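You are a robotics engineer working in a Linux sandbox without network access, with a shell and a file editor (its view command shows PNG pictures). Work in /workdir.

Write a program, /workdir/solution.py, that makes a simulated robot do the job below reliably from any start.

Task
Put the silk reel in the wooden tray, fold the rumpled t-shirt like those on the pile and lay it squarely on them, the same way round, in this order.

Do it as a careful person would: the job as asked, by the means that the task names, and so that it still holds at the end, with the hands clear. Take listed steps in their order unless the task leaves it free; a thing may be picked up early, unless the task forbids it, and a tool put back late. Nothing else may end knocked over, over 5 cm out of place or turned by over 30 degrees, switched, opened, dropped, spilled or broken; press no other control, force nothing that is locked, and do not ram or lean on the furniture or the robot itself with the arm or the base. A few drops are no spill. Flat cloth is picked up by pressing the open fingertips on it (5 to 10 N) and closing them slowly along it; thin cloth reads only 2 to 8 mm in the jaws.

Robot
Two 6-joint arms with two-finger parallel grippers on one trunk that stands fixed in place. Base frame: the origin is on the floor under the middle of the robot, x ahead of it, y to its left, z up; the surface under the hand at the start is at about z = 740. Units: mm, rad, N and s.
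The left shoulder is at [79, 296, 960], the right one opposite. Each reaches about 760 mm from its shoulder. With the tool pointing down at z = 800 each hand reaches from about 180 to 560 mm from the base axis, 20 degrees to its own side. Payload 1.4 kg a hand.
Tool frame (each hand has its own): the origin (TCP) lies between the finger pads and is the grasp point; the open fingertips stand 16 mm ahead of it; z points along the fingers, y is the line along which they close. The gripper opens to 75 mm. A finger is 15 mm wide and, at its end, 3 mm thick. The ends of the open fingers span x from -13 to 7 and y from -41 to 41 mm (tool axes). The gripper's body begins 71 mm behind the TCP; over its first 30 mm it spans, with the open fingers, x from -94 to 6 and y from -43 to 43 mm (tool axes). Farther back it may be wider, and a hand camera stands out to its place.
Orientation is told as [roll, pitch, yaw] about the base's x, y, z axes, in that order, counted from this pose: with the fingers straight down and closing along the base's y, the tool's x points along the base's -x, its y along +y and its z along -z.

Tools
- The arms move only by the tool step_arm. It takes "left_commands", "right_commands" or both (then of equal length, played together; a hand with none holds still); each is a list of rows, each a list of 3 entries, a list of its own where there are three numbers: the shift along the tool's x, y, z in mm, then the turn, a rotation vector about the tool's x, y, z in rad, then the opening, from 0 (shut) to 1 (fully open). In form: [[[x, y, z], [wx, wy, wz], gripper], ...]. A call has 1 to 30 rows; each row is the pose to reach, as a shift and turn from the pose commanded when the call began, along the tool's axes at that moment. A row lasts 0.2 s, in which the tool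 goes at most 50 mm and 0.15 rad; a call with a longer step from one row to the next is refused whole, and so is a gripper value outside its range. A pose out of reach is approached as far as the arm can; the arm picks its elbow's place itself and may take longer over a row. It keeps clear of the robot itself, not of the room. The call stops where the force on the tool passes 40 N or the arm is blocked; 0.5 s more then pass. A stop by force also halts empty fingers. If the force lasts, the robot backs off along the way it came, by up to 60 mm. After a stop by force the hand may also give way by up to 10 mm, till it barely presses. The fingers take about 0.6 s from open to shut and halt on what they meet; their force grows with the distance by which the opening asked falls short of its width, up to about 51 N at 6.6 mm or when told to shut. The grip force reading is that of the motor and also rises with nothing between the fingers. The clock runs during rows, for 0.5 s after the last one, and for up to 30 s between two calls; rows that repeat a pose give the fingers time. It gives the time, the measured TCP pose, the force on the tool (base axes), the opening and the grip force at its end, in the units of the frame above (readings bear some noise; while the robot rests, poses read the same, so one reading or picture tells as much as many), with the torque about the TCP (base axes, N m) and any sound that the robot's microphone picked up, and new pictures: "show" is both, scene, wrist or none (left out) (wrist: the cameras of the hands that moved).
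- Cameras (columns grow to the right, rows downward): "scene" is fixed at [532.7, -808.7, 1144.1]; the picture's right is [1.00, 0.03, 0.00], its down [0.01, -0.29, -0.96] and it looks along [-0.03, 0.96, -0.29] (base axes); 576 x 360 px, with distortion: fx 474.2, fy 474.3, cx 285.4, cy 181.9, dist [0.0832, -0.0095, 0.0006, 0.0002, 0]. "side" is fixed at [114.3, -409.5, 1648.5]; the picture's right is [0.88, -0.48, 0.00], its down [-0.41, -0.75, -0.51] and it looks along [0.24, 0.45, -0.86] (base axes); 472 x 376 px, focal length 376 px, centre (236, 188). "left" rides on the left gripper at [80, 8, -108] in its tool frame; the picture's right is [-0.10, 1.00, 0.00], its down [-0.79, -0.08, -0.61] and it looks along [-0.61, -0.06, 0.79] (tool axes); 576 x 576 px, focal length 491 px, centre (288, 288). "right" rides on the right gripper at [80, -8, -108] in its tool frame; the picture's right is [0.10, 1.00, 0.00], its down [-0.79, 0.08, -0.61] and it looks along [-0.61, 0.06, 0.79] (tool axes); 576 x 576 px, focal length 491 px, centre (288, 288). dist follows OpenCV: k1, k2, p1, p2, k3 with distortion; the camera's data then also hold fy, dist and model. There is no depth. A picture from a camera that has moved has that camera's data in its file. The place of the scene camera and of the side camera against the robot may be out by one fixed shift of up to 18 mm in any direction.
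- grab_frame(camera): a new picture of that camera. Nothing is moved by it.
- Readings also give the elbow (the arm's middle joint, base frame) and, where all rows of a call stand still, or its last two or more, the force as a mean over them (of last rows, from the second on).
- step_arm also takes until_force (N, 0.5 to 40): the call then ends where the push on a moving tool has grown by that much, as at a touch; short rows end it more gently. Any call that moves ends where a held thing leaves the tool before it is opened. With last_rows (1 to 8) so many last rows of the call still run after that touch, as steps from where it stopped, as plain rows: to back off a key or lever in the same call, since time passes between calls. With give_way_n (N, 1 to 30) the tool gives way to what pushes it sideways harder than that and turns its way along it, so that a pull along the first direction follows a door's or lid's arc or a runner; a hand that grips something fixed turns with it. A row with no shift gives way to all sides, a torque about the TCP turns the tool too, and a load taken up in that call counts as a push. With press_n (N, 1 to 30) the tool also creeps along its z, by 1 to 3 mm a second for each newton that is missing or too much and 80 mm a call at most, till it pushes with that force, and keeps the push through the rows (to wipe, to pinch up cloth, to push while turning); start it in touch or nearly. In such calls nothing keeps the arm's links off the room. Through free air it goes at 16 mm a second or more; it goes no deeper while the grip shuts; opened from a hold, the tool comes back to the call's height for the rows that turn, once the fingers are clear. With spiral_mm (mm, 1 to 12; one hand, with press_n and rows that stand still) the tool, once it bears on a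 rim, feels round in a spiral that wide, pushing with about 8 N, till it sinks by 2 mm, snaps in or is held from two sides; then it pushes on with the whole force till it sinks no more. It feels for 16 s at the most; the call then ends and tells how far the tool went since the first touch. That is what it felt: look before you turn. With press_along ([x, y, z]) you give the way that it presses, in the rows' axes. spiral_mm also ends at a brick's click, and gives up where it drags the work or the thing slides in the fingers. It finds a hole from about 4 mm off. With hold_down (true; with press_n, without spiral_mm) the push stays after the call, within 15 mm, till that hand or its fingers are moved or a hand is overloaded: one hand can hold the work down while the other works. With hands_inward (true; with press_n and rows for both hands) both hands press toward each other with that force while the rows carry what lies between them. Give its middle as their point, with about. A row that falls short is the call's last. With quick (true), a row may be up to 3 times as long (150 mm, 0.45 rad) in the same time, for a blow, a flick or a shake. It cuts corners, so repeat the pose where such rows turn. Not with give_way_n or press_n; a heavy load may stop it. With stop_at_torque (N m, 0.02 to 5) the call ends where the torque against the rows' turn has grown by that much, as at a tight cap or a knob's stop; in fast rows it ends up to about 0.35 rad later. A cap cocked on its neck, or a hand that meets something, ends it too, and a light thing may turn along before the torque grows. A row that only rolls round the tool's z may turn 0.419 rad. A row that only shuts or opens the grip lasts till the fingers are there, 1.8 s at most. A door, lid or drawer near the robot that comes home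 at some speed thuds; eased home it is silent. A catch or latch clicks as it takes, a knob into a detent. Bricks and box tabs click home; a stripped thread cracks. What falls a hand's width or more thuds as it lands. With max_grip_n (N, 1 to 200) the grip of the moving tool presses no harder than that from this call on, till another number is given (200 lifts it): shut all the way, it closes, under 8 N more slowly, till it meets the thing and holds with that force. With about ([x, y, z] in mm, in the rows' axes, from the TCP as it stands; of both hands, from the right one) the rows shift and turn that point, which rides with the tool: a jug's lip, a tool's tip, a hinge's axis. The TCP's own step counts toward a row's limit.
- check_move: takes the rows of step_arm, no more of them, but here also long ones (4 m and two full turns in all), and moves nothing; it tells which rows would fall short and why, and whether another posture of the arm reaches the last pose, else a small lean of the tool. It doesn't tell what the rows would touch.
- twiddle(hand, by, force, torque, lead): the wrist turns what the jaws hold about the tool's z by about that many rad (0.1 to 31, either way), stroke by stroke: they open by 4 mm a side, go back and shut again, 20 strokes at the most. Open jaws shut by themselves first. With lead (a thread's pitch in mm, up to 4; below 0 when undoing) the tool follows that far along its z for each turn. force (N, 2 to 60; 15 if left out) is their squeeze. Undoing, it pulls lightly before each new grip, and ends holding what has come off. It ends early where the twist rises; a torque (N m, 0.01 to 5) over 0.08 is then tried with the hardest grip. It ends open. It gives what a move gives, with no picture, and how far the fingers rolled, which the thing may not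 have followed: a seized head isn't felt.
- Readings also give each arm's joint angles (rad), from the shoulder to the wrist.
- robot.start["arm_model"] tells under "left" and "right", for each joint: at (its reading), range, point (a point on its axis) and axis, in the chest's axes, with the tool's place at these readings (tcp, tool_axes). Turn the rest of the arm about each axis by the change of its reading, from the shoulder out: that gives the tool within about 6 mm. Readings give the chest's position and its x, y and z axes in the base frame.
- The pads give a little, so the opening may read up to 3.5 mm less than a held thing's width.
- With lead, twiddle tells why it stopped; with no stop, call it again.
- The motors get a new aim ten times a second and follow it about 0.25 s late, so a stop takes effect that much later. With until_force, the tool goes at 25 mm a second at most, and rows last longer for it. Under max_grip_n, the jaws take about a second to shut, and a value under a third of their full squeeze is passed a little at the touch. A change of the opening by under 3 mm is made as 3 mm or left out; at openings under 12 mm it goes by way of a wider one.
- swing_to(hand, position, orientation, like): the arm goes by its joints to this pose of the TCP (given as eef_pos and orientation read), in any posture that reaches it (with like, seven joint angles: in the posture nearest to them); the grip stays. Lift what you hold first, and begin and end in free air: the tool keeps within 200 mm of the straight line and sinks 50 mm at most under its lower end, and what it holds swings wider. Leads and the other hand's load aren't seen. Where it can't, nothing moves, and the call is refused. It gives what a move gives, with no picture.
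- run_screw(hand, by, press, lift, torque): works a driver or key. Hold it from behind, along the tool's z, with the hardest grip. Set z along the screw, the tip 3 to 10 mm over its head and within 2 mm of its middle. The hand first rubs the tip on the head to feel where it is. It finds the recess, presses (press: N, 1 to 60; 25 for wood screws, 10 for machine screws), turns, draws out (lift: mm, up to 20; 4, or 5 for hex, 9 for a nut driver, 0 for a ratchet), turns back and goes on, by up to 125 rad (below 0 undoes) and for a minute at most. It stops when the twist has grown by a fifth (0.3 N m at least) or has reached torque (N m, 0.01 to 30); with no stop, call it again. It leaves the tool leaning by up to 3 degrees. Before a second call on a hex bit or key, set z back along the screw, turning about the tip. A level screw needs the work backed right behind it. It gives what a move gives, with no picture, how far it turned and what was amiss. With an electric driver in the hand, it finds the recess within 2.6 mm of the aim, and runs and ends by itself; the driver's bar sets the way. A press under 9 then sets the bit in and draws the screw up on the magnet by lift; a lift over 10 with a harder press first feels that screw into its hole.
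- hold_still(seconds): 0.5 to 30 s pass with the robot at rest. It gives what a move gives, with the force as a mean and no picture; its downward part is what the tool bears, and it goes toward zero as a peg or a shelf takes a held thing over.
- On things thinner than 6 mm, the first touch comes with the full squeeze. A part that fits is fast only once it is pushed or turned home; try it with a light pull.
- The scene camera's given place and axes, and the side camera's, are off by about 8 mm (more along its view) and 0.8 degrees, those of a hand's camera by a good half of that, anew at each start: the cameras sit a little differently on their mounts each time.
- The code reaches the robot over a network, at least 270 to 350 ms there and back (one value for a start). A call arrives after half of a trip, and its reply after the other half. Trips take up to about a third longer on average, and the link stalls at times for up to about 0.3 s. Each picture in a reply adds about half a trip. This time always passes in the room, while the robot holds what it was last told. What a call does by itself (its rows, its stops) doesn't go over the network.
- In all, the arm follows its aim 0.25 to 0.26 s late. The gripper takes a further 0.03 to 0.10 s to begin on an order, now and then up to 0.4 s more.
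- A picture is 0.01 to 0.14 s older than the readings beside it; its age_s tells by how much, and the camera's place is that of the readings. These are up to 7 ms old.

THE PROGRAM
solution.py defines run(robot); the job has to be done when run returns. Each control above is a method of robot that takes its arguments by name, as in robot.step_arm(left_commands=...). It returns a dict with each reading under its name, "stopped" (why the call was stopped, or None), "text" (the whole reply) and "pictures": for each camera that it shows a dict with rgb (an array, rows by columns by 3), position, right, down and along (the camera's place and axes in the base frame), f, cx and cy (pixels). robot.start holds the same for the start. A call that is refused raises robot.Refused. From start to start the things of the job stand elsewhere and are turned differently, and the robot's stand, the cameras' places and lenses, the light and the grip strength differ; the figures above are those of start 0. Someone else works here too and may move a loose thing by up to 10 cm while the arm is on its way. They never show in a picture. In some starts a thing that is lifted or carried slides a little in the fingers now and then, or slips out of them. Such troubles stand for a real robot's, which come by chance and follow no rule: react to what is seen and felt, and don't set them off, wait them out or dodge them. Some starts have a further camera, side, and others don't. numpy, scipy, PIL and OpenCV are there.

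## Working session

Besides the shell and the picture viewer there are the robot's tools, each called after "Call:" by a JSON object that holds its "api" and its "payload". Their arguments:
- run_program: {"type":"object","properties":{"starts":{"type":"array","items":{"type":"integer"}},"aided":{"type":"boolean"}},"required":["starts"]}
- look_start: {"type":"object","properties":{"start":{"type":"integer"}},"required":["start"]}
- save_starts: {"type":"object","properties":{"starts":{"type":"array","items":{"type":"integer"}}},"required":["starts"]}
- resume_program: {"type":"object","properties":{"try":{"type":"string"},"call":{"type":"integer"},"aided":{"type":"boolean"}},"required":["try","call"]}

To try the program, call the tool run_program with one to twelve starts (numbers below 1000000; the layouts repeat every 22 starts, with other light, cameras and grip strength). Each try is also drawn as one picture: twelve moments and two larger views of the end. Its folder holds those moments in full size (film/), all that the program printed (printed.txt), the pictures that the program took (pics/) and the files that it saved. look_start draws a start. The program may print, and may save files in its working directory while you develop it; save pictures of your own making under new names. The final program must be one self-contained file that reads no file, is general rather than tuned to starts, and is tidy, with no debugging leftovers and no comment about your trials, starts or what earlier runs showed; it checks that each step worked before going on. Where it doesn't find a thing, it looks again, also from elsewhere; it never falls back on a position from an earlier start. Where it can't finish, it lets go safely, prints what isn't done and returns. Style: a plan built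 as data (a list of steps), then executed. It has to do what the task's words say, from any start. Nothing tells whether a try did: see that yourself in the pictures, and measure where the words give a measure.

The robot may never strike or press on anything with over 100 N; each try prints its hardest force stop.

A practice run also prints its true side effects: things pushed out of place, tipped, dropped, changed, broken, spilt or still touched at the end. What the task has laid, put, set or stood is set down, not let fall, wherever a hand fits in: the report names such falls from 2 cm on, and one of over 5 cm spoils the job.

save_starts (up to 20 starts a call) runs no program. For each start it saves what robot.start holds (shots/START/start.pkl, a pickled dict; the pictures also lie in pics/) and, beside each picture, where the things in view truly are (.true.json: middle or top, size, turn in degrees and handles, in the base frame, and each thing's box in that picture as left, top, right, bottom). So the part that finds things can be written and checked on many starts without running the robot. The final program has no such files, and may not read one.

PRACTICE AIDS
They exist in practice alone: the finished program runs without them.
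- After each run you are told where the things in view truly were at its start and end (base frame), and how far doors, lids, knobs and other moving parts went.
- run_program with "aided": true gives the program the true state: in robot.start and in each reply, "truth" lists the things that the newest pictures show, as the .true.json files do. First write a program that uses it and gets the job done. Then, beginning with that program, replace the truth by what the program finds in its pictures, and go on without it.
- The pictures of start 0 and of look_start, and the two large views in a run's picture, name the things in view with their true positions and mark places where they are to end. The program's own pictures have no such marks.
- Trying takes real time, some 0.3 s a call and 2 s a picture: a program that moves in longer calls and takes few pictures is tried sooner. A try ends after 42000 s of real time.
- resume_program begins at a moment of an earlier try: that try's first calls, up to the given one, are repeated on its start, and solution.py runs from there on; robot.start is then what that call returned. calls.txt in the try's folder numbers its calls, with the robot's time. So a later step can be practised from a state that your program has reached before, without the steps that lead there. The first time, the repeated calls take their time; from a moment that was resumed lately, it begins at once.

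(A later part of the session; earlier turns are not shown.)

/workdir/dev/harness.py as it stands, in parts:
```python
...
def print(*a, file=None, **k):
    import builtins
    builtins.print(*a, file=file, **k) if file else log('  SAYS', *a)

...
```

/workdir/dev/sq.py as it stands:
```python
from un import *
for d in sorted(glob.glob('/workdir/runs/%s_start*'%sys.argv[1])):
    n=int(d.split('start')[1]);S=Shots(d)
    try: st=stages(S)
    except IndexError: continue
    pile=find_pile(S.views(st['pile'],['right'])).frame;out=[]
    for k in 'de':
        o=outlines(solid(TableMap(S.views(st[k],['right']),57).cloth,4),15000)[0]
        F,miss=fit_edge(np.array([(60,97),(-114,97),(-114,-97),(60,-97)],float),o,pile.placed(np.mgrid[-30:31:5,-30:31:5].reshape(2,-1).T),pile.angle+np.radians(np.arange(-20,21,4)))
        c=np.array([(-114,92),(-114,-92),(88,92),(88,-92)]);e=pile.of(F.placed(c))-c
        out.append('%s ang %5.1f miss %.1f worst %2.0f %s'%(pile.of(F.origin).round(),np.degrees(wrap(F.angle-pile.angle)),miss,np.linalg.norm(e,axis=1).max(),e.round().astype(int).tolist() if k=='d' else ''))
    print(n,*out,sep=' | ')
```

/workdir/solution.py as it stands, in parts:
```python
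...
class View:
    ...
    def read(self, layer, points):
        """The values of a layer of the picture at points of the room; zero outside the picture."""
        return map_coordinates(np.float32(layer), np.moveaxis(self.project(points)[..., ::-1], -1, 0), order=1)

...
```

Call:
{"api": "run_program", "payload": {"starts": [1056,1058,1065,1068,1069,1070,1072,1073,1074,1075,1076,1077]}}

```text
start 1056: the program ran to its end; ended at 401 s after 217 calls; force stops 0; side effects: none; picture: runs/122_start1056/film.png
truly, at the start (base frame, mm): silk reel middle [666.0, -145.0, 761.0], turned -50.0 degrees; wooden tray top [285.0, 405.0, 744.0], turned -107.0 degrees; rumpled t-shirt middle [372.0, 119.0, 748.0], its own corners (two of the hem, then the upper outer ends) [[300.0, 270.0, 742.0], [173.0, 49.0, 742.0], [415.0, -121.0, 743.0], [429.0, 317.0, 741.0]], the middle of its top edge [547.0, 110.0, 742.0], 67% lying open; folded yellow t-shirt middle [338.0, -267.0, 771.0], turned -89.0 degrees; folded yellow t-shirt middle [349.0, -274.0, 750.0], turned -91.0 degrees; neck disc middle [319.0, -555.0, 744.0], turned -90.0 degrees; wooden tray middle [285.0, 405.0, 750.0], turned -107.0 degrees
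truly, at the end (base frame, mm): silk reel middle [286.0, 410.0, 766.0], turned 58.0 degrees; wooden tray top [285.0, 405.0, 744.0], turned -107.0 degrees; rumpled t-shirt middle [326.0, -260.0, 792.0], its own corners (two of the hem, then the upper outer ends) [[404.0, -219.0, 791.0], [384.0, -295.0, 788.0], [374.0, -227.0, 795.0], [370.0, -285.0, 787.0]], the middle of its top edge [450.0, -251.0, 783.0], 31% lying open; folded yellow t-shirt middle [338.0, -267.0, 771.0], turned -89.0 degrees; folded yellow t-shirt middle [349.0, -274.0, 750.0], turned -91.0 degrees; wooden tray middle [285.0, 405.0, 750.0], turned -107.0 degrees
The reel is in the tray, and the t-shirt lies folded on the pile.

start 1058: the program ran to its end; ended at 373 s after 215 calls; force stops 0; side effects: none; picture: runs/122_start1058/film.png
truly, at the start (base frame, mm): silk reel middle [514.0, -280.0, 761.0], turned -87.0 degrees; wooden tray top [375.0, 512.0, 744.0], turned -126.0 degrees; rumpled t-shirt middle [383.0, 158.0, 748.0], its own corners (two of the hem, then the upper outer ends) [[304.0, 306.0, 742.0], [188.0, 79.0, 742.0], [438.0, -79.0, 743.0], [431.0, 359.0, 741.0]], the middle of its top edge [559.0, 158.0, 742.0], 67% lying open; folded yellow t-shirt middle [338.0, -267.0, 771.0], turned -89.0 degrees; folded yellow t-shirt middle [349.0, -274.0, 750.0], turned -91.0 degrees; neck disc middle [319.0, -555.0, 744.0], turned -90.0 degrees; wooden tray middle [375.0, 512.0, 750.0], turned -126.0 degrees
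truly, at the end (base frame, mm): silk reel middle [381.0, 513.0, 766.0], turned 5.0 degrees; wooden tray top [375.0, 512.0, 744.0], turned -126.0 degrees; rumpled t-shirt middle [316.0, -272.0, 794.0], its own corners (two of the hem, then the upper outer ends) [[429.0, -245.0, 790.0], [407.0, -300.0, 787.0], [318.0, -242.0, 800.0], [283.0, -276.0, 787.0]], the middle of its top edge [424.0, -255.0, 792.0], 27% lying open; folded yellow t-shirt middle [338.0, -267.0, 771.0], turned -89.0 degrees; folded yellow t-shirt middle [349.0, -274.0, 750.0], turned -91.0 degrees; wooden tray middle [375.0, 512.0, 750.0], turned -126.0 degrees
The reel is in the tray, and the t-shirt lies folded on the pile.

start 1065: the program ran to its end; ended at 444 s after 245 calls; force stops 0; side effects: none; picture: runs/122_start1065/film.png
truly, at the start (base frame, mm): silk reel middle [542.0, -431.0, 761.0], turned -139.0 degrees; wooden tray top [340.0, 280.0, 744.0], turned -100.0 degrees; rumpled t-shirt middle [365.0, -30.0, 748.0], its own corners (two of the hem, then the upper outer ends) [[290.0, 121.0, 742.0], [167.0, -103.0, 742.0], [412.0, -268.0, 743.0], [418.0, 170.0, 741.0]], the middle of its top edge [540.0, -35.0, 742.0], 67% lying open; folded yellow t-shirt middle [338.0, -417.0, 771.0], turned -89.0 degrees; wooden tray middle [340.0, 280.0, 750.0], turned -100.0 degrees; folded yellow t-shirt middle [349.0, -424.0, 750.0], turned -91.0 degrees; shoulder piece middle [222.0, -705.0, 753.0], turned -77.0 degrees; neck disc middle [319.0, -705.0, 744.0], turned -90.0 degrees
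truly, at the end (base frame, mm): silk reel middle [340.0, 281.0, 766.0], turned -79.0 degrees; wooden tray top [340.0, 280.0, 744.0], turned -100.0 degrees; rumpled t-shirt middle [330.0, -418.0, 792.0], its own corners (two of the hem, then the upper outer ends) [[408.0, -374.0, 792.0], [407.0, -456.0, 788.0], [368.0, -381.0, 802.0], [387.0, -430.0, 787.0]], the middle of its top edge [441.0, -413.0, 783.0], 30% lying open; folded yellow t-shirt middle [339.0, -416.0, 771.0], turned -88.0 degrees; folded yellow t-shirt middle [350.0, -423.0, 750.0], turned -91.0 degrees; wooden tray middle [340.0, 280.0, 750.0], turned -100.0 degrees; neck disc middle [319.0, -705.0, 744.0], turned -90.0 degrees
Could not put the silk reel in the tray: the left hand is empty.
The reel is in the tray, and the t-shirt lies folded on the pile.

start 1068: the program ran to its end; ended at 402 s after 219 calls; force stops 0; side effects: none; picture: runs/122_start1068/film.png
truly, at the start (base frame, mm): silk reel middle [583.0, -178.0, 761.0], turned -170.0 degrees; wooden tray top [360.0, 470.0, 744.0], turned -98.0 degrees; rumpled t-shirt middle [407.0, 83.0, 748.0], its own corners (two of the hem, then the upper outer ends) [[301.0, 213.0, 742.0], [230.0, -32.0, 742.0], [505.0, -140.0, 743.0], [416.0, 289.0, 741.0]], the middle of its top edge [579.0, 115.0, 742.0], 67% lying open; folded yellow t-shirt middle [338.0, -317.0, 771.0], turned -89.0 degrees; folded yellow t-shirt middle [349.0, -324.0, 750.0], turned -91.0 degrees; wooden tray middle [360.0, 470.0, 750.0], turned -98.0 degrees
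truly, at the end (base frame, mm): silk reel middle [359.0, 471.0, 766.0], turned -76.0 degrees; wooden tray top [360.0, 470.0, 744.0], turned -98.0 degrees; rumpled t-shirt middle [327.0, -316.0, 792.0], its own corners (two of the hem, then the upper outer ends) [[415.0, -279.0, 795.0], [403.0, -344.0, 787.0], [369.0, -281.0, 797.0], [353.0, -300.0, 794.0]], the middle of its top edge [441.0, -310.0, 783.0], 30% lying open; folded yellow t-shirt middle [338.0, -317.0, 771.0], turned -89.0 degrees; folded yellow t-shirt middle [349.0, -324.0, 750.0], turned -91.0 degrees; wooden tray middle [360.0, 470.0, 750.0], turned -98.0 degrees
The reel is in the tray, and the t-shirt lies folded on the pile.

start 1069: the program ran to its end; ended at 395 s after 215 calls; force stops 0; side effects: none; picture: runs/122_start1069/film.png
truly, at the start (base frame, mm): silk reel middle [580.0, -335.0, 761.0], turned -115.0 degrees; wooden tray top [361.0, 220.0, 744.0], turned -62.0 degrees; rumpled t-shirt middle [443.0, -45.0, 748.0], its own corners (two of the hem, then the upper outer ends) [[372.0, 107.0, 742.0], [244.0, -115.0, 742.0], [485.0, -285.0, 743.0], [501.0, 153.0, 741.0]], the middle of its top edge [618.0, -55.0, 742.0], 68% lying open; folded yellow t-shirt middle [388.0, -467.0, 771.0], turned -89.0 degrees; folded yellow t-shirt middle [399.0, -474.0, 750.0], turned -91.0 degrees; neck disc middle [369.0, -755.0, 744.0], turned -90.0 degrees; wooden tray middle [361.0, 220.0, 750.0], turned -62.0 degrees
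truly, at the end (base frame, mm): silk reel middle [363.0, 225.0, 766.0], turned -50.0 degrees; wooden tray top [361.0, 220.0, 744.0], turned -62.0 degrees; rumpled t-shirt middle [391.0, -476.0, 793.0], its own corners (two of the hem, then the upper outer ends) [[475.0, -442.0, 788.0], [470.0, -504.0, 787.0], [421.0, -432.0, 806.0], [415.0, -474.0, 787.0]], the middle of its top edge [507.0, -458.0, 777.0], 29% lying open; folded yellow t-shirt middle [388.0, -467.0, 771.0], turned -89.0 degrees; folded yellow t-shirt middle [399.0, -474.0, 750.0], turned -91.0 degrees; wooden tray middle [361.0, 220.0, 750.0], turned -62.0 degrees; neck disc middle [369.0, -755.0, 744.0], turned -90.0 degrees
The reel is in the tray, and the t-shirt lies folded on the pile.

start 1070: the program ran to its end; ended at 373 s after 219 calls; force stops 0; side effects: none; picture: runs/122_start1070/film.png
truly, at the start (base frame, mm): silk reel middle [536.0, -225.0, 761.0], turned 151.0 degrees; wooden tray top [392.0, 457.0, 744.0], turned -97.0 degrees; rumpled t-shirt middle [446.0, 66.0, 748.0], its own corners (two of the hem, then the upper outer ends) [[367.0, 214.0, 742.0], [251.0, -13.0, 742.0], [501.0, -171.0, 743.0], [494.0, 267.0, 741.0]], the middle of its top edge [622.0, 66.0, 742.0], 67% lying open; folded yellow t-shirt middle [338.0, -317.0, 771.0], turned -89.0 degrees; folded yellow t-shirt middle [349.0, -324.0, 750.0], turned -91.0 degrees; wooden tray middle [392.0, 457.0, 750.0], turned -97.0 degrees
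truly, at the end (base frame, mm): silk reel middle [382.0, 452.0, 766.0], turned -116.0 degrees; wooden tray top [392.0, 457.0, 744.0], turned -97.0 degrees; rumpled t-shirt middle [333.0, -325.0, 794.0], its own corners (two of the hem, then the upper outer ends) [[403.0, -299.0, 790.0], [399.0, -353.0, 789.0], [369.0, -280.0, 800.0], [376.0, -350.0, 790.0]], the middle of its top edge [438.0, -320.0, 783.0], 27% lying open; folded yellow t-shirt middle [337.0, -319.0, 771.0], turned -90.0 degrees; folded yellow t-shirt middle [349.0, -325.0, 750.0], turned -92.0 degrees; wooden tray middle [392.0, 457.0, 750.0], turned -97.0 degrees
The reel is in the tray, and the t-shirt lies folded on the pile.

start 1072: the program ran to its end; ended at 370 s after 214 calls; force stops 0; side effects: none; picture: runs/122_start1072/film.png
truly, at the start (base frame, mm): silk reel middle [577.0, -325.0, 761.0], turned -42.0 degrees; wooden tray top [349.0, 303.0, 744.0], turned -107.0 degrees; rumpled t-shirt middle [424.0, -47.0, 748.0], its own corners (two of the hem, then the upper outer ends) [[344.0, 101.0, 742.0], [229.0, -127.0, 742.0], [480.0, -284.0, 743.0], [471.0, 154.0, 741.0]], the middle of its top edge [599.0, -46.0, 742.0], 67% lying open; folded yellow t-shirt middle [338.0, -417.0, 771.0], turned -89.0 degrees; folded yellow t-shirt middle [349.0, -424.0, 750.0], turned -91.0 degrees; wooden tray middle [349.0, 303.0, 750.0], turned -107.0 degrees
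truly, at the end (base frame, mm): silk reel middle [347.0, 305.0, 766.0], turned 38.0 degrees; wooden tray top [349.0, 303.0, 744.0], turned -107.0 degrees; rumpled t-shirt middle [323.0, -411.0, 793.0], its own corners (two of the hem, then the upper outer ends) [[397.0, -401.0, 793.0], [397.0, -437.0, 789.0], [368.0, -384.0, 803.0], [347.0, -419.0, 789.0]], the middle of its top edge [435.0, -404.0, 783.0], 29% lying open; folded yellow t-shirt middle [338.0, -416.0, 771.0], turned -89.0 degrees; folded yellow t-shirt middle [349.0, -424.0, 750.0], turned -91.0 degrees; wooden tray middle [349.0, 303.0, 750.0], turned -107.0 degrees
The reel is in the tray, and the t-shirt lies folded on the pile.

start 1073: the program ran to its end; ended at 403 s after 218 calls; force stops 0; side effects: none; picture: runs/122_start1073/film.png
truly, at the start (base frame, mm): silk reel middle [583.0, -304.0, 761.0], turned -170.0 degrees; wooden tray top [341.0, 375.0, 744.0], turned -100.0 degrees; rumpled t-shirt middle [459.0, 52.0, 748.0], its own corners (two of the hem, then the upper outer ends) [[404.0, 210.0, 742.0], [254.0, 4.0, 742.0], [476.0, -191.0, 743.0], [538.0, 243.0, 741.0]], the middle of its top edge [632.0, 24.0, 742.0], 67% lying open; folded yellow t-shirt middle [388.0, -367.0, 771.0], turned -89.0 degrees; folded yellow t-shirt middle [399.0, -374.0, 750.0], turned -91.0 degrees; shoulder piece middle [272.0, -655.0, 753.0], turned -77.0 degrees; neck disc middle [369.0, -655.0, 744.0], turned -90.0 degrees; wooden tray middle [341.0, 375.0, 750.0], turned -100.0 degrees
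truly, at the end (base frame, mm): silk reel middle [342.0, 375.0, 766.0], turned -88.0 degrees; wooden tray top [341.0, 375.0, 744.0], turned -100.0 degrees; rumpled t-shirt middle [376.0, -365.0, 793.0], its own corners (two of the hem, then the upper outer ends) [[454.0, -340.0, 790.0], [441.0, -399.0, 788.0], [403.0, -318.0, 799.0], [431.0, -381.0, 789.0]], the middle of its top edge [488.0, -348.0, 783.0], 29% lying open; folded yellow t-shirt middle [389.0, -366.0, 771.0], turned -88.0 degrees; folded yellow t-shirt middle [399.0, -373.0, 750.0], turned -91.0 degrees; wooden tray middle [341.0, 375.0, 750.0], turned -100.0 degrees
The reel is in the tray, and the t-shirt lies folded on the pile.

start 1074: the program ran to its end; ended at 389 s after 219 calls; force stops 0; side effects: none; picture: runs/122_start1074/film.png
truly, at the start (base frame, mm): silk reel middle [581.0, -379.0, 761.0], turned -113.0 degrees; wooden tray top [355.0, 319.0, 744.0], turned -92.0 degrees; rumpled t-shirt middle [453.0, -29.0, 748.0], its own corners (two of the hem, then the upper outer ends) [[366.0, 115.0, 742.0], [262.0, -118.0, 742.0], [520.0, -263.0, 743.0], [490.0, 174.0, 741.0]], the middle of its top edge [628.0, -20.0, 742.0], 67% lying open; folded yellow t-shirt middle [388.0, -417.0, 771.0], turned -89.0 degrees; folded yellow t-shirt middle [399.0, -424.0, 750.0], turned -91.0 degrees; shoulder piece middle [272.0, -705.0, 753.0], turned -77.0 degrees; wooden tray middle [355.0, 319.0, 750.0], turned -92.0 degrees
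truly, at the end (base frame, mm): silk reel middle [352.0, 321.0, 766.0], turned -29.0 degrees; wooden tray top [355.0, 319.0, 744.0], turned -92.0 degrees; rumpled t-shirt middle [373.0, -413.0, 793.0], its own corners (two of the hem, then the upper outer ends) [[474.0, -391.0, 788.0], [463.0, -441.0, 797.0], [381.0, -378.0, 797.0], [399.0, -425.0, 786.0]], the middle of its top edge [478.0, -415.0, 788.0], 28% lying open; folded yellow t-shirt middle [388.0, -417.0, 771.0], turned -89.0 degrees; folded yellow t-shirt middle [399.0, -424.0, 750.0], turned -91.0 degrees; wooden tray middle [355.0, 319.0, 750.0], turned -92.0 degrees; shoulder piece middle [272.0, -705.0, 753.0], turned -77.0 degrees
The reel is in the tray, and the t-shirt lies folded on the pile.

start 1075: the program ran to its end; ended at 405 s after 226 calls; force stops 0; side effects: none; picture: runs/122_start1075/film.png
truly, at the start (base frame, mm): silk reel middle [572.0, -228.0, 761.0], turned -115.0 degrees; wooden tray top [401.0, 534.0, 744.0], turned -55.0 degrees; rumpled t-shirt middle [431.0, 155.0, 748.0], its own corners (two of the hem, then the upper outer ends) [[353.0, 304.0, 742.0], [236.0, 77.0, 742.0], [484.0, -82.0, 743.0], [480.0, 356.0, 741.0]], the middle of its top edge [607.0, 154.0, 742.0], 67% lying open; shoulder piece middle [272.0, -505.0, 753.0], turned -77.0 degrees; neck disc middle [369.0, -505.0, 744.0], turned -90.0 degrees; folded yellow t-shirt middle [388.0, -217.0, 771.0], turned -89.0 degrees; folded yellow t-shirt middle [399.0, -224.0, 750.0], turned -91.0 degrees; form slice middle [468.0, -622.0, 753.0], turned -97.0 degrees; wooden tray middle [401.0, 534.0, 750.0], turned -55.0 degrees
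truly, at the end (base frame, mm): silk reel middle [404.0, 537.0, 766.0], turned -2.0 degrees; wooden tray top [401.0, 534.0, 744.0], turned -55.0 degrees; rumpled t-shirt middle [375.0, -210.0, 793.0], its own corners (two of the hem, then the upper outer ends) [[464.0, -162.0, 792.0], [403.0, -240.0, 787.0], [419.0, -174.0, 796.0], [411.0, -233.0, 789.0]], the middle of its top edge [493.0, -211.0, 787.0], 29% lying open; folded yellow t-shirt middle [388.0, -217.0, 771.0], turned -89.0 degrees; folded yellow t-shirt middle [399.0, -224.0, 750.0], turned -91.0 degrees; wooden tray middle [401.0, 534.0, 750.0], turned -55.0 degrees
Could not put the silk reel in the tray: the right hand is empty.
The reel is in the tray, and the t-shirt lies folded on the pile.

start 1076: the program ran to its end; ended at 393 s after 217 calls; force stops 0; side effects: none; picture: runs/122_start1076/film.png
truly, at the start (base frame, mm): silk reel middle [573.0, -294.0, 761.0], turned 109.0 degrees; wooden tray top [333.0, 214.0, 744.0], turned -97.0 degrees; rumpled t-shirt middle [443.0, -1.0, 748.0], its own corners (two of the hem, then the upper outer ends) [[357.0, 144.0, 742.0], [251.0, -89.0, 742.0], [508.0, -235.0, 743.0], [481.0, 202.0, 741.0]], the middle of its top edge [618.0, 7.0, 742.0], 68% lying open; wooden tray middle [333.0, 214.0, 750.0], turned -97.0 degrees; folded yellow t-shirt middle [388.0, -417.0, 771.0], turned -89.0 degrees; folded yellow t-shirt middle [399.0, -424.0, 750.0], turned -91.0 degrees; shoulder piece middle [272.0, -705.0, 753.0], turned -77.0 degrees; neck disc middle [369.0, -705.0, 744.0], turned -90.0 degrees
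truly, at the end (base frame, mm): silk reel middle [333.0, 217.0, 766.0], turned 173.0 degrees; wooden tray top [333.0, 214.0, 744.0], turned -97.0 degrees; rumpled t-shirt middle [377.0, -417.0, 793.0], its own corners (two of the hem, then the upper outer ends) [[466.0, -386.0, 791.0], [461.0, -433.0, 798.0], [404.0, -378.0, 807.0], [420.0, -427.0, 788.0]], the middle of its top edge [476.0, -412.0, 784.0], 28% lying open; folded yellow t-shirt middle [389.0, -415.0, 771.0], turned -88.0 degrees; folded yellow t-shirt middle [400.0, -423.0, 750.0], turned -91.0 degrees; wooden tray middle [333.0, 214.0, 750.0], turned -97.0 degrees; shoulder piece middle [272.0, -705.0, 753.0], turned -77.0 degrees
Could not put the silk reel in the tray: the right hand is empty.
The reel is in the tray, and the t-shirt lies folded on the pile.

start 1077: the program ran to its end; ended at 446 s after 250 calls; force stops 0; side effects: none; picture: runs/122_start1077/film.png
truly, at the start (base frame, mm): silk reel middle [589.0, -356.0, 761.0], turned 42.0 degrees; wooden tray top [424.0, 320.0, 744.0], turned -117.0 degrees; rumpled t-shirt middle [491.0, -80.0, 748.0], its own corners (two of the hem, then the upper outer ends) [[390.0, 54.0, 742.0], [310.0, -188.0, 742.0], [581.0, -306.0, 743.0], [508.0, 126.0, 741.0]], the middle of its top edge [665.0, -54.0, 742.0], 67% lying open; folded yellow t-shirt middle [388.0, -467.0, 771.0], turned -89.0 degrees; folded yellow t-shirt middle [399.0, -474.0, 750.0], turned -91.0 degrees; wooden tray middle [424.0, 320.0, 750.0], turned -117.0 degrees
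truly, at the end (base frame, mm): silk reel middle [427.0, 320.0, 766.0], turned 132.0 degrees; wooden tray top [424.0, 320.0, 744.0], turned -117.0 degrees; rumpled t-shirt middle [378.0, -459.0, 795.0], its own corners (two of the hem, then the upper outer ends) [[455.0, -438.0, 801.0], [458.0, -480.0, 794.0], [401.0, -411.0, 809.0], [403.0, -453.0, 786.0]], the middle of its top edge [488.0, -461.0, 783.0], 27% lying open; folded yellow t-shirt middle [388.0, -467.0, 771.0], turned -89.0 degrees; folded yellow t-shirt middle [399.0, -474.0, 750.0], turned -91.0 degrees; wooden tray middle [424.0, 320.0, 750.0], turned -117.0 degrees; neck disc middle [369.0, -755.0, 744.0], turned -90.0 degrees
The reel is in the tray, and the t-shirt lies folded on the pile.
```

```bash
cd /workdir/dev; timeout 560 python3 un.py 122; python3 sq.py 122
```

```text
1056 0 extent [-121.  -93.] [111. 109.] 
1058 2 extent [-119. -100.] [98. 93.] 
1065 9 extent [-117. -101.] [108. 102.] 
1068 12 extent [-114. -103.] [106. 107.] 
1069 13 extent [-106. -111.] [121.  94.] 
1070 14 extent [-111. -103.] [115.  94.] 
1072 16 extent [-120.  -94.] [104. 107.] 
1073 17 extent [-118.  -96.] [109. 101.] 
1074 18 extent [-114.  -97.] [ 99. 108.] 
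1075 19 extent [-121.  -92.] [106. 105.] 
1076 20 extent [-113.  -98.] [102. 102.] 
1077 21 extent [-113.  -90.] [108.  98.] 
1056 | [-3.  7.] ang  -1.0 miss 2.5 worst 10 [[-1, 9], [-4, 9], [-1, 5], [-4, 5]] | [-6.  8.] ang  -2.4 miss 3.3 worst 16 
1058 | [-0. -6.] ang  -1.3 miss 4.0 worst  9 [[2, -4], [-3, -4], [2, -8], [-3, -8]] | [-3. -5.] ang  -1.6 miss 2.8 worst 10 
1065 | [-1. -2.] ang  -4.0 miss 3.1 worst 11 [[6, 5], [-7, 6], [5, -9], [-8, -8]] | [-0. -2.] ang  -3.8 miss 2.8 worst 10 
1068 | [2. 3.] ang  -1.0 miss 3.8 worst  6 [[4, 5], [1, 5], [4, 1], [1, 1]] | [-0. -1.] ang  -0.4 miss 5.0 worst  2 
1069 | [11. -7.] ang  -0.5 miss 3.1 worst 14 [[12, -6], [10, -6], [12, -8], [10, -8]] | [ 11. -11.] ang   3.0 miss 2.1 worst 23 
1070 | [ 9. -6.] ang  -1.8 miss 4.4 worst 15 [[12, -3], [7, -3], [12, -9], [6, -9]] | [ 7. -8.] ang  -2.2 miss 2.5 worst 15 
1072 | [-3.  5.] ang  -6.1 miss 3.9 worst 21 [[8, 16], [-12, 17], [7, -5], [-13, -4]] | [-2.  5.] ang  -6.1 miss 2.8 worst 21 
1073 | [-2. -0.] ang  -1.1 miss 2.8 worst  4 [[0, 2], [-3, 2], [0, -2], [-3, -2]] | [-2.  2.] ang  -1.1 miss 2.2 worst  6 
1074 | [ 2. -0.] ang  -3.6 miss 3.0 worst 11 [[8, 7], [-3, 7], [8, -6], [-4, -5]] | [3. 3.] ang  -3.8 miss 2.9 worst 14 
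1075 | [1. 2.] ang  -4.9 miss 3.1 worst 15 [[10, 12], [-6, 12], [9, -6], [-7, -5]] | [-2.  5.] ang  -3.7 miss 3.2 worst 15 
1076 | [5. 2.] ang   3.6 miss 4.5 worst 13 [[-1, -5], [11, -5], [-1, 7], [11, 8]] | [4. 2.] ang   2.3 miss 2.1 worst  9 
1077 | [ 4. -1.] ang  -6.4 miss 6.5 worst 19 [[15, 12], [-5, 13], [14, -11], [-7, -10]] | [ 6. -1.] ang  -4.3 miss 4.1 worst 15 
```

View /workdir/dev/u.png

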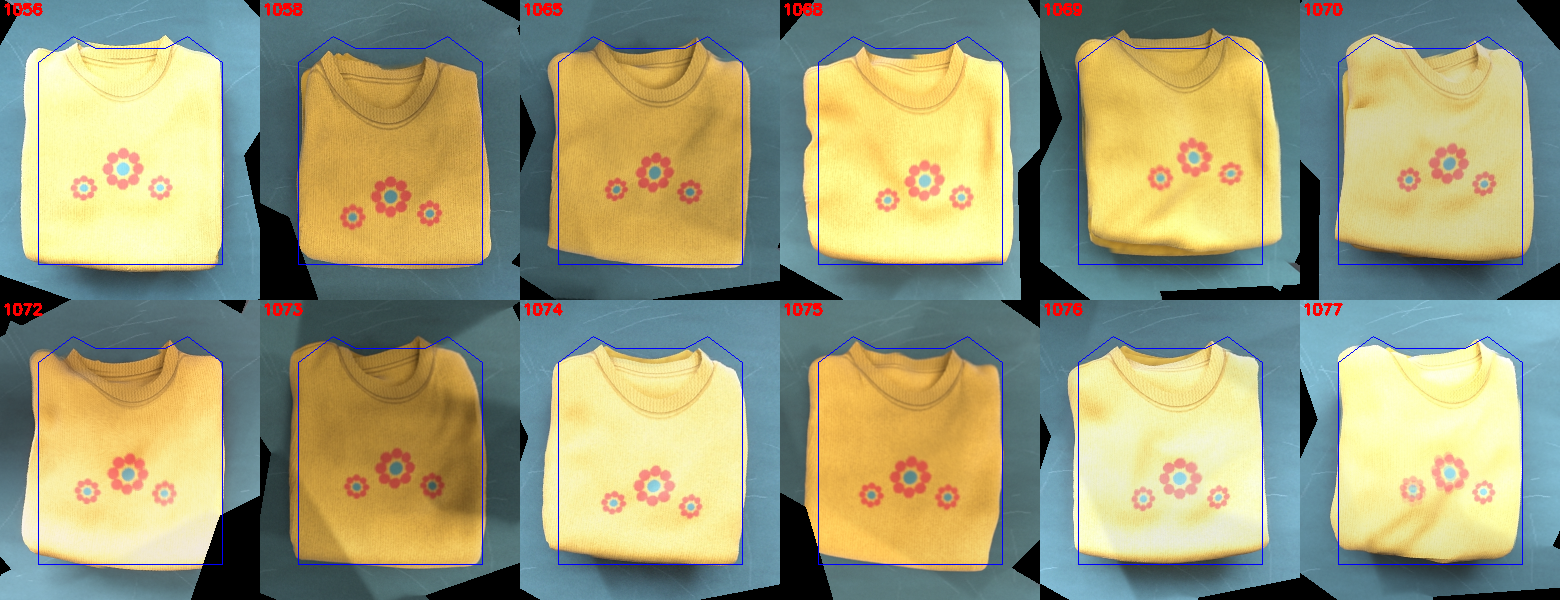

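```bash
cd /workdir; ls -l --time-style=full-iso solution.py; wc -l solution.py; python3 -c "import ast;ast.parse(open('solution.py').read());print('parses')"; grep -nE "open\(|pickle|truth|imwrite|imread|np\.(load|save)|\.save\(" solution.py; grep -nE "^(import|from) " solution.py; ls -dt --time-style=full-iso -l */ | head; find . -name 'solution*.py' -not -path './dev/*' -printf '%T+ %p\n' | sort | tail -4; md5sum solution.py; tail -60 solution.py
```

```text
-rw-r--r-- 1 agent agent 83219 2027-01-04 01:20:32.887702352 +0000 solution.py
1678 solution.py
parses
2:from collections import namedtuple
3:from contextlib import suppress
4:from itertools import product
6:import cv2
7:import numpy as np
8:from scipy.linalg import block_diag
9:from scipy.ndimage import map_coordinates
10:from scipy.optimize import least_squares
11:from scipy.spatial.transform import Rotation
drwxr-xr-x 400 agent agent 16384 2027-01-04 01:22:10.482665959 +0000 runs/
drwxr-xr-x   4 agent agent  4096 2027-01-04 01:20:32.845203558 +0000 dev/
drwxr-xr-x  42 agent agent  4096 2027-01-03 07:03:18.111513978 +0000 shots/
drwxr-xr-x   2 agent agent  4096 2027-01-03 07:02:49.795512625 +0000 pics/
drwxr-xr-x   3 agent agent  4096 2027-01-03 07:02:49.790618155 +0000 start0/
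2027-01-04+01:22:05.2085423600 ./runs/122_start1076/solution.py
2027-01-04+01:22:06.7333865420 ./runs/122_start1058/solution.py
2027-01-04+01:22:09.7253379510 ./runs/122_start1065/solution.py
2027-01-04+01:22:10.4890880090 ./runs/122_start1072/solution.py
3f3cab54d0b4af157d52b59954929888  solution.py
    """Looks over the table with both hands, and learns from the pictures where the hands truly are."""
    rig = job.rig
    rig.restart()
    job.views += gaze(rig, OUTSKIRTS if job.room else SURVEY)
    job.matches = calibrate(rig.arms, job.views)
    job.room = TableMap(job.views)
    job.reel, job.tray, job.pile = (find(job.views) for find in (find_reel, find_tray, find_pile))
    job.shirt = next(iter(outlines(solid(job.room.cloth, 4), 60000)), None)


def knows_the_table(job):
    if job.matches < 30 or any(thing is None for thing in (job.reel, job.tray, job.pile, job.shirt)):
        return False
    to_be_moved = painted(job.shirt) | painted(job.reel.frame.origin + box(np.array([60, 60])))
    job.others = job.room.taken() & (clearance(to_be_moved) > 12)
    across = to_places(np.argwhere(solid(job.room.table, 10))[:, ::-1])[:, 1]
    half_pile = np.append(abs(FOLDED @ job.pile.frame.axes).max(axis=0) + 8, 100 + PILE_HEIGHT + 15)
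    for hand, arm in job.rig.arms.items():
        arm.side_room = max(SIDE_ROOM, np.max(SIDE[hand] * across))
        arm.pile = at_height(job.pile.frame.origin, -100), half_pile
    return True


# A step: what it achieves, the look that tells whether it can begin, the deed, the look that tells whether it worked.
Step = namedtuple("Step", "aim ready deed done tries")
PLAN = [
    Step("find the things on the table", None, survey, knows_the_table, 3),
    Step("put the silk reel in the tray", sees_reel_and_tray, put_reel_in_tray, reel_is_in_tray, 5),
    Step("lay the t-shirt face down with one side folded in", lies_face_up, turn_face_down, lies_face_down, 3),
    Step("fold in its other side", lies_face_down, fold_other_side, is_a_strip, 3),
    Step("fold it in half", is_a_strip, fold_in_half, is_folded, 3),
    Step("lay it on the pile", is_folded, lay_on_pile, lies_on_pile, 3),
    Step("square it up and smooth it", lies_on_pile, square_up, lies_squarely, 2),
]


def carry_out(job, step, just_seen):
    """Tries a step, each time after a fresh look, until it is seen to have worked. Returns whether it did."""
    for attempt in range(step.tries):
        try:
            if step.ready and (attempt or step.ready is not just_seen) and not step.ready(job):
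                return False
            step.deed(job)
            if step.done(job):
                return True
            print(f"Did not manage to {step.aim}.")
        except (Trouble, job.rig.robot.Refused) as trouble:
            print(f"Could not {step.aim}: {trouble}.")
            let_go_safely(job.rig)
    return False


def run(robot):
    job, just_seen = Job(robot), None
    for index, step in enumerate(PLAN):
        if not carry_out(job, step, just_seen):
            print("Not done:", "; ".join(left.aim for left in PLAN[index:]))
            return
        just_seen = step.done
    print("The reel is in the tray, and the t-shirt lies folded on the pile.")
```

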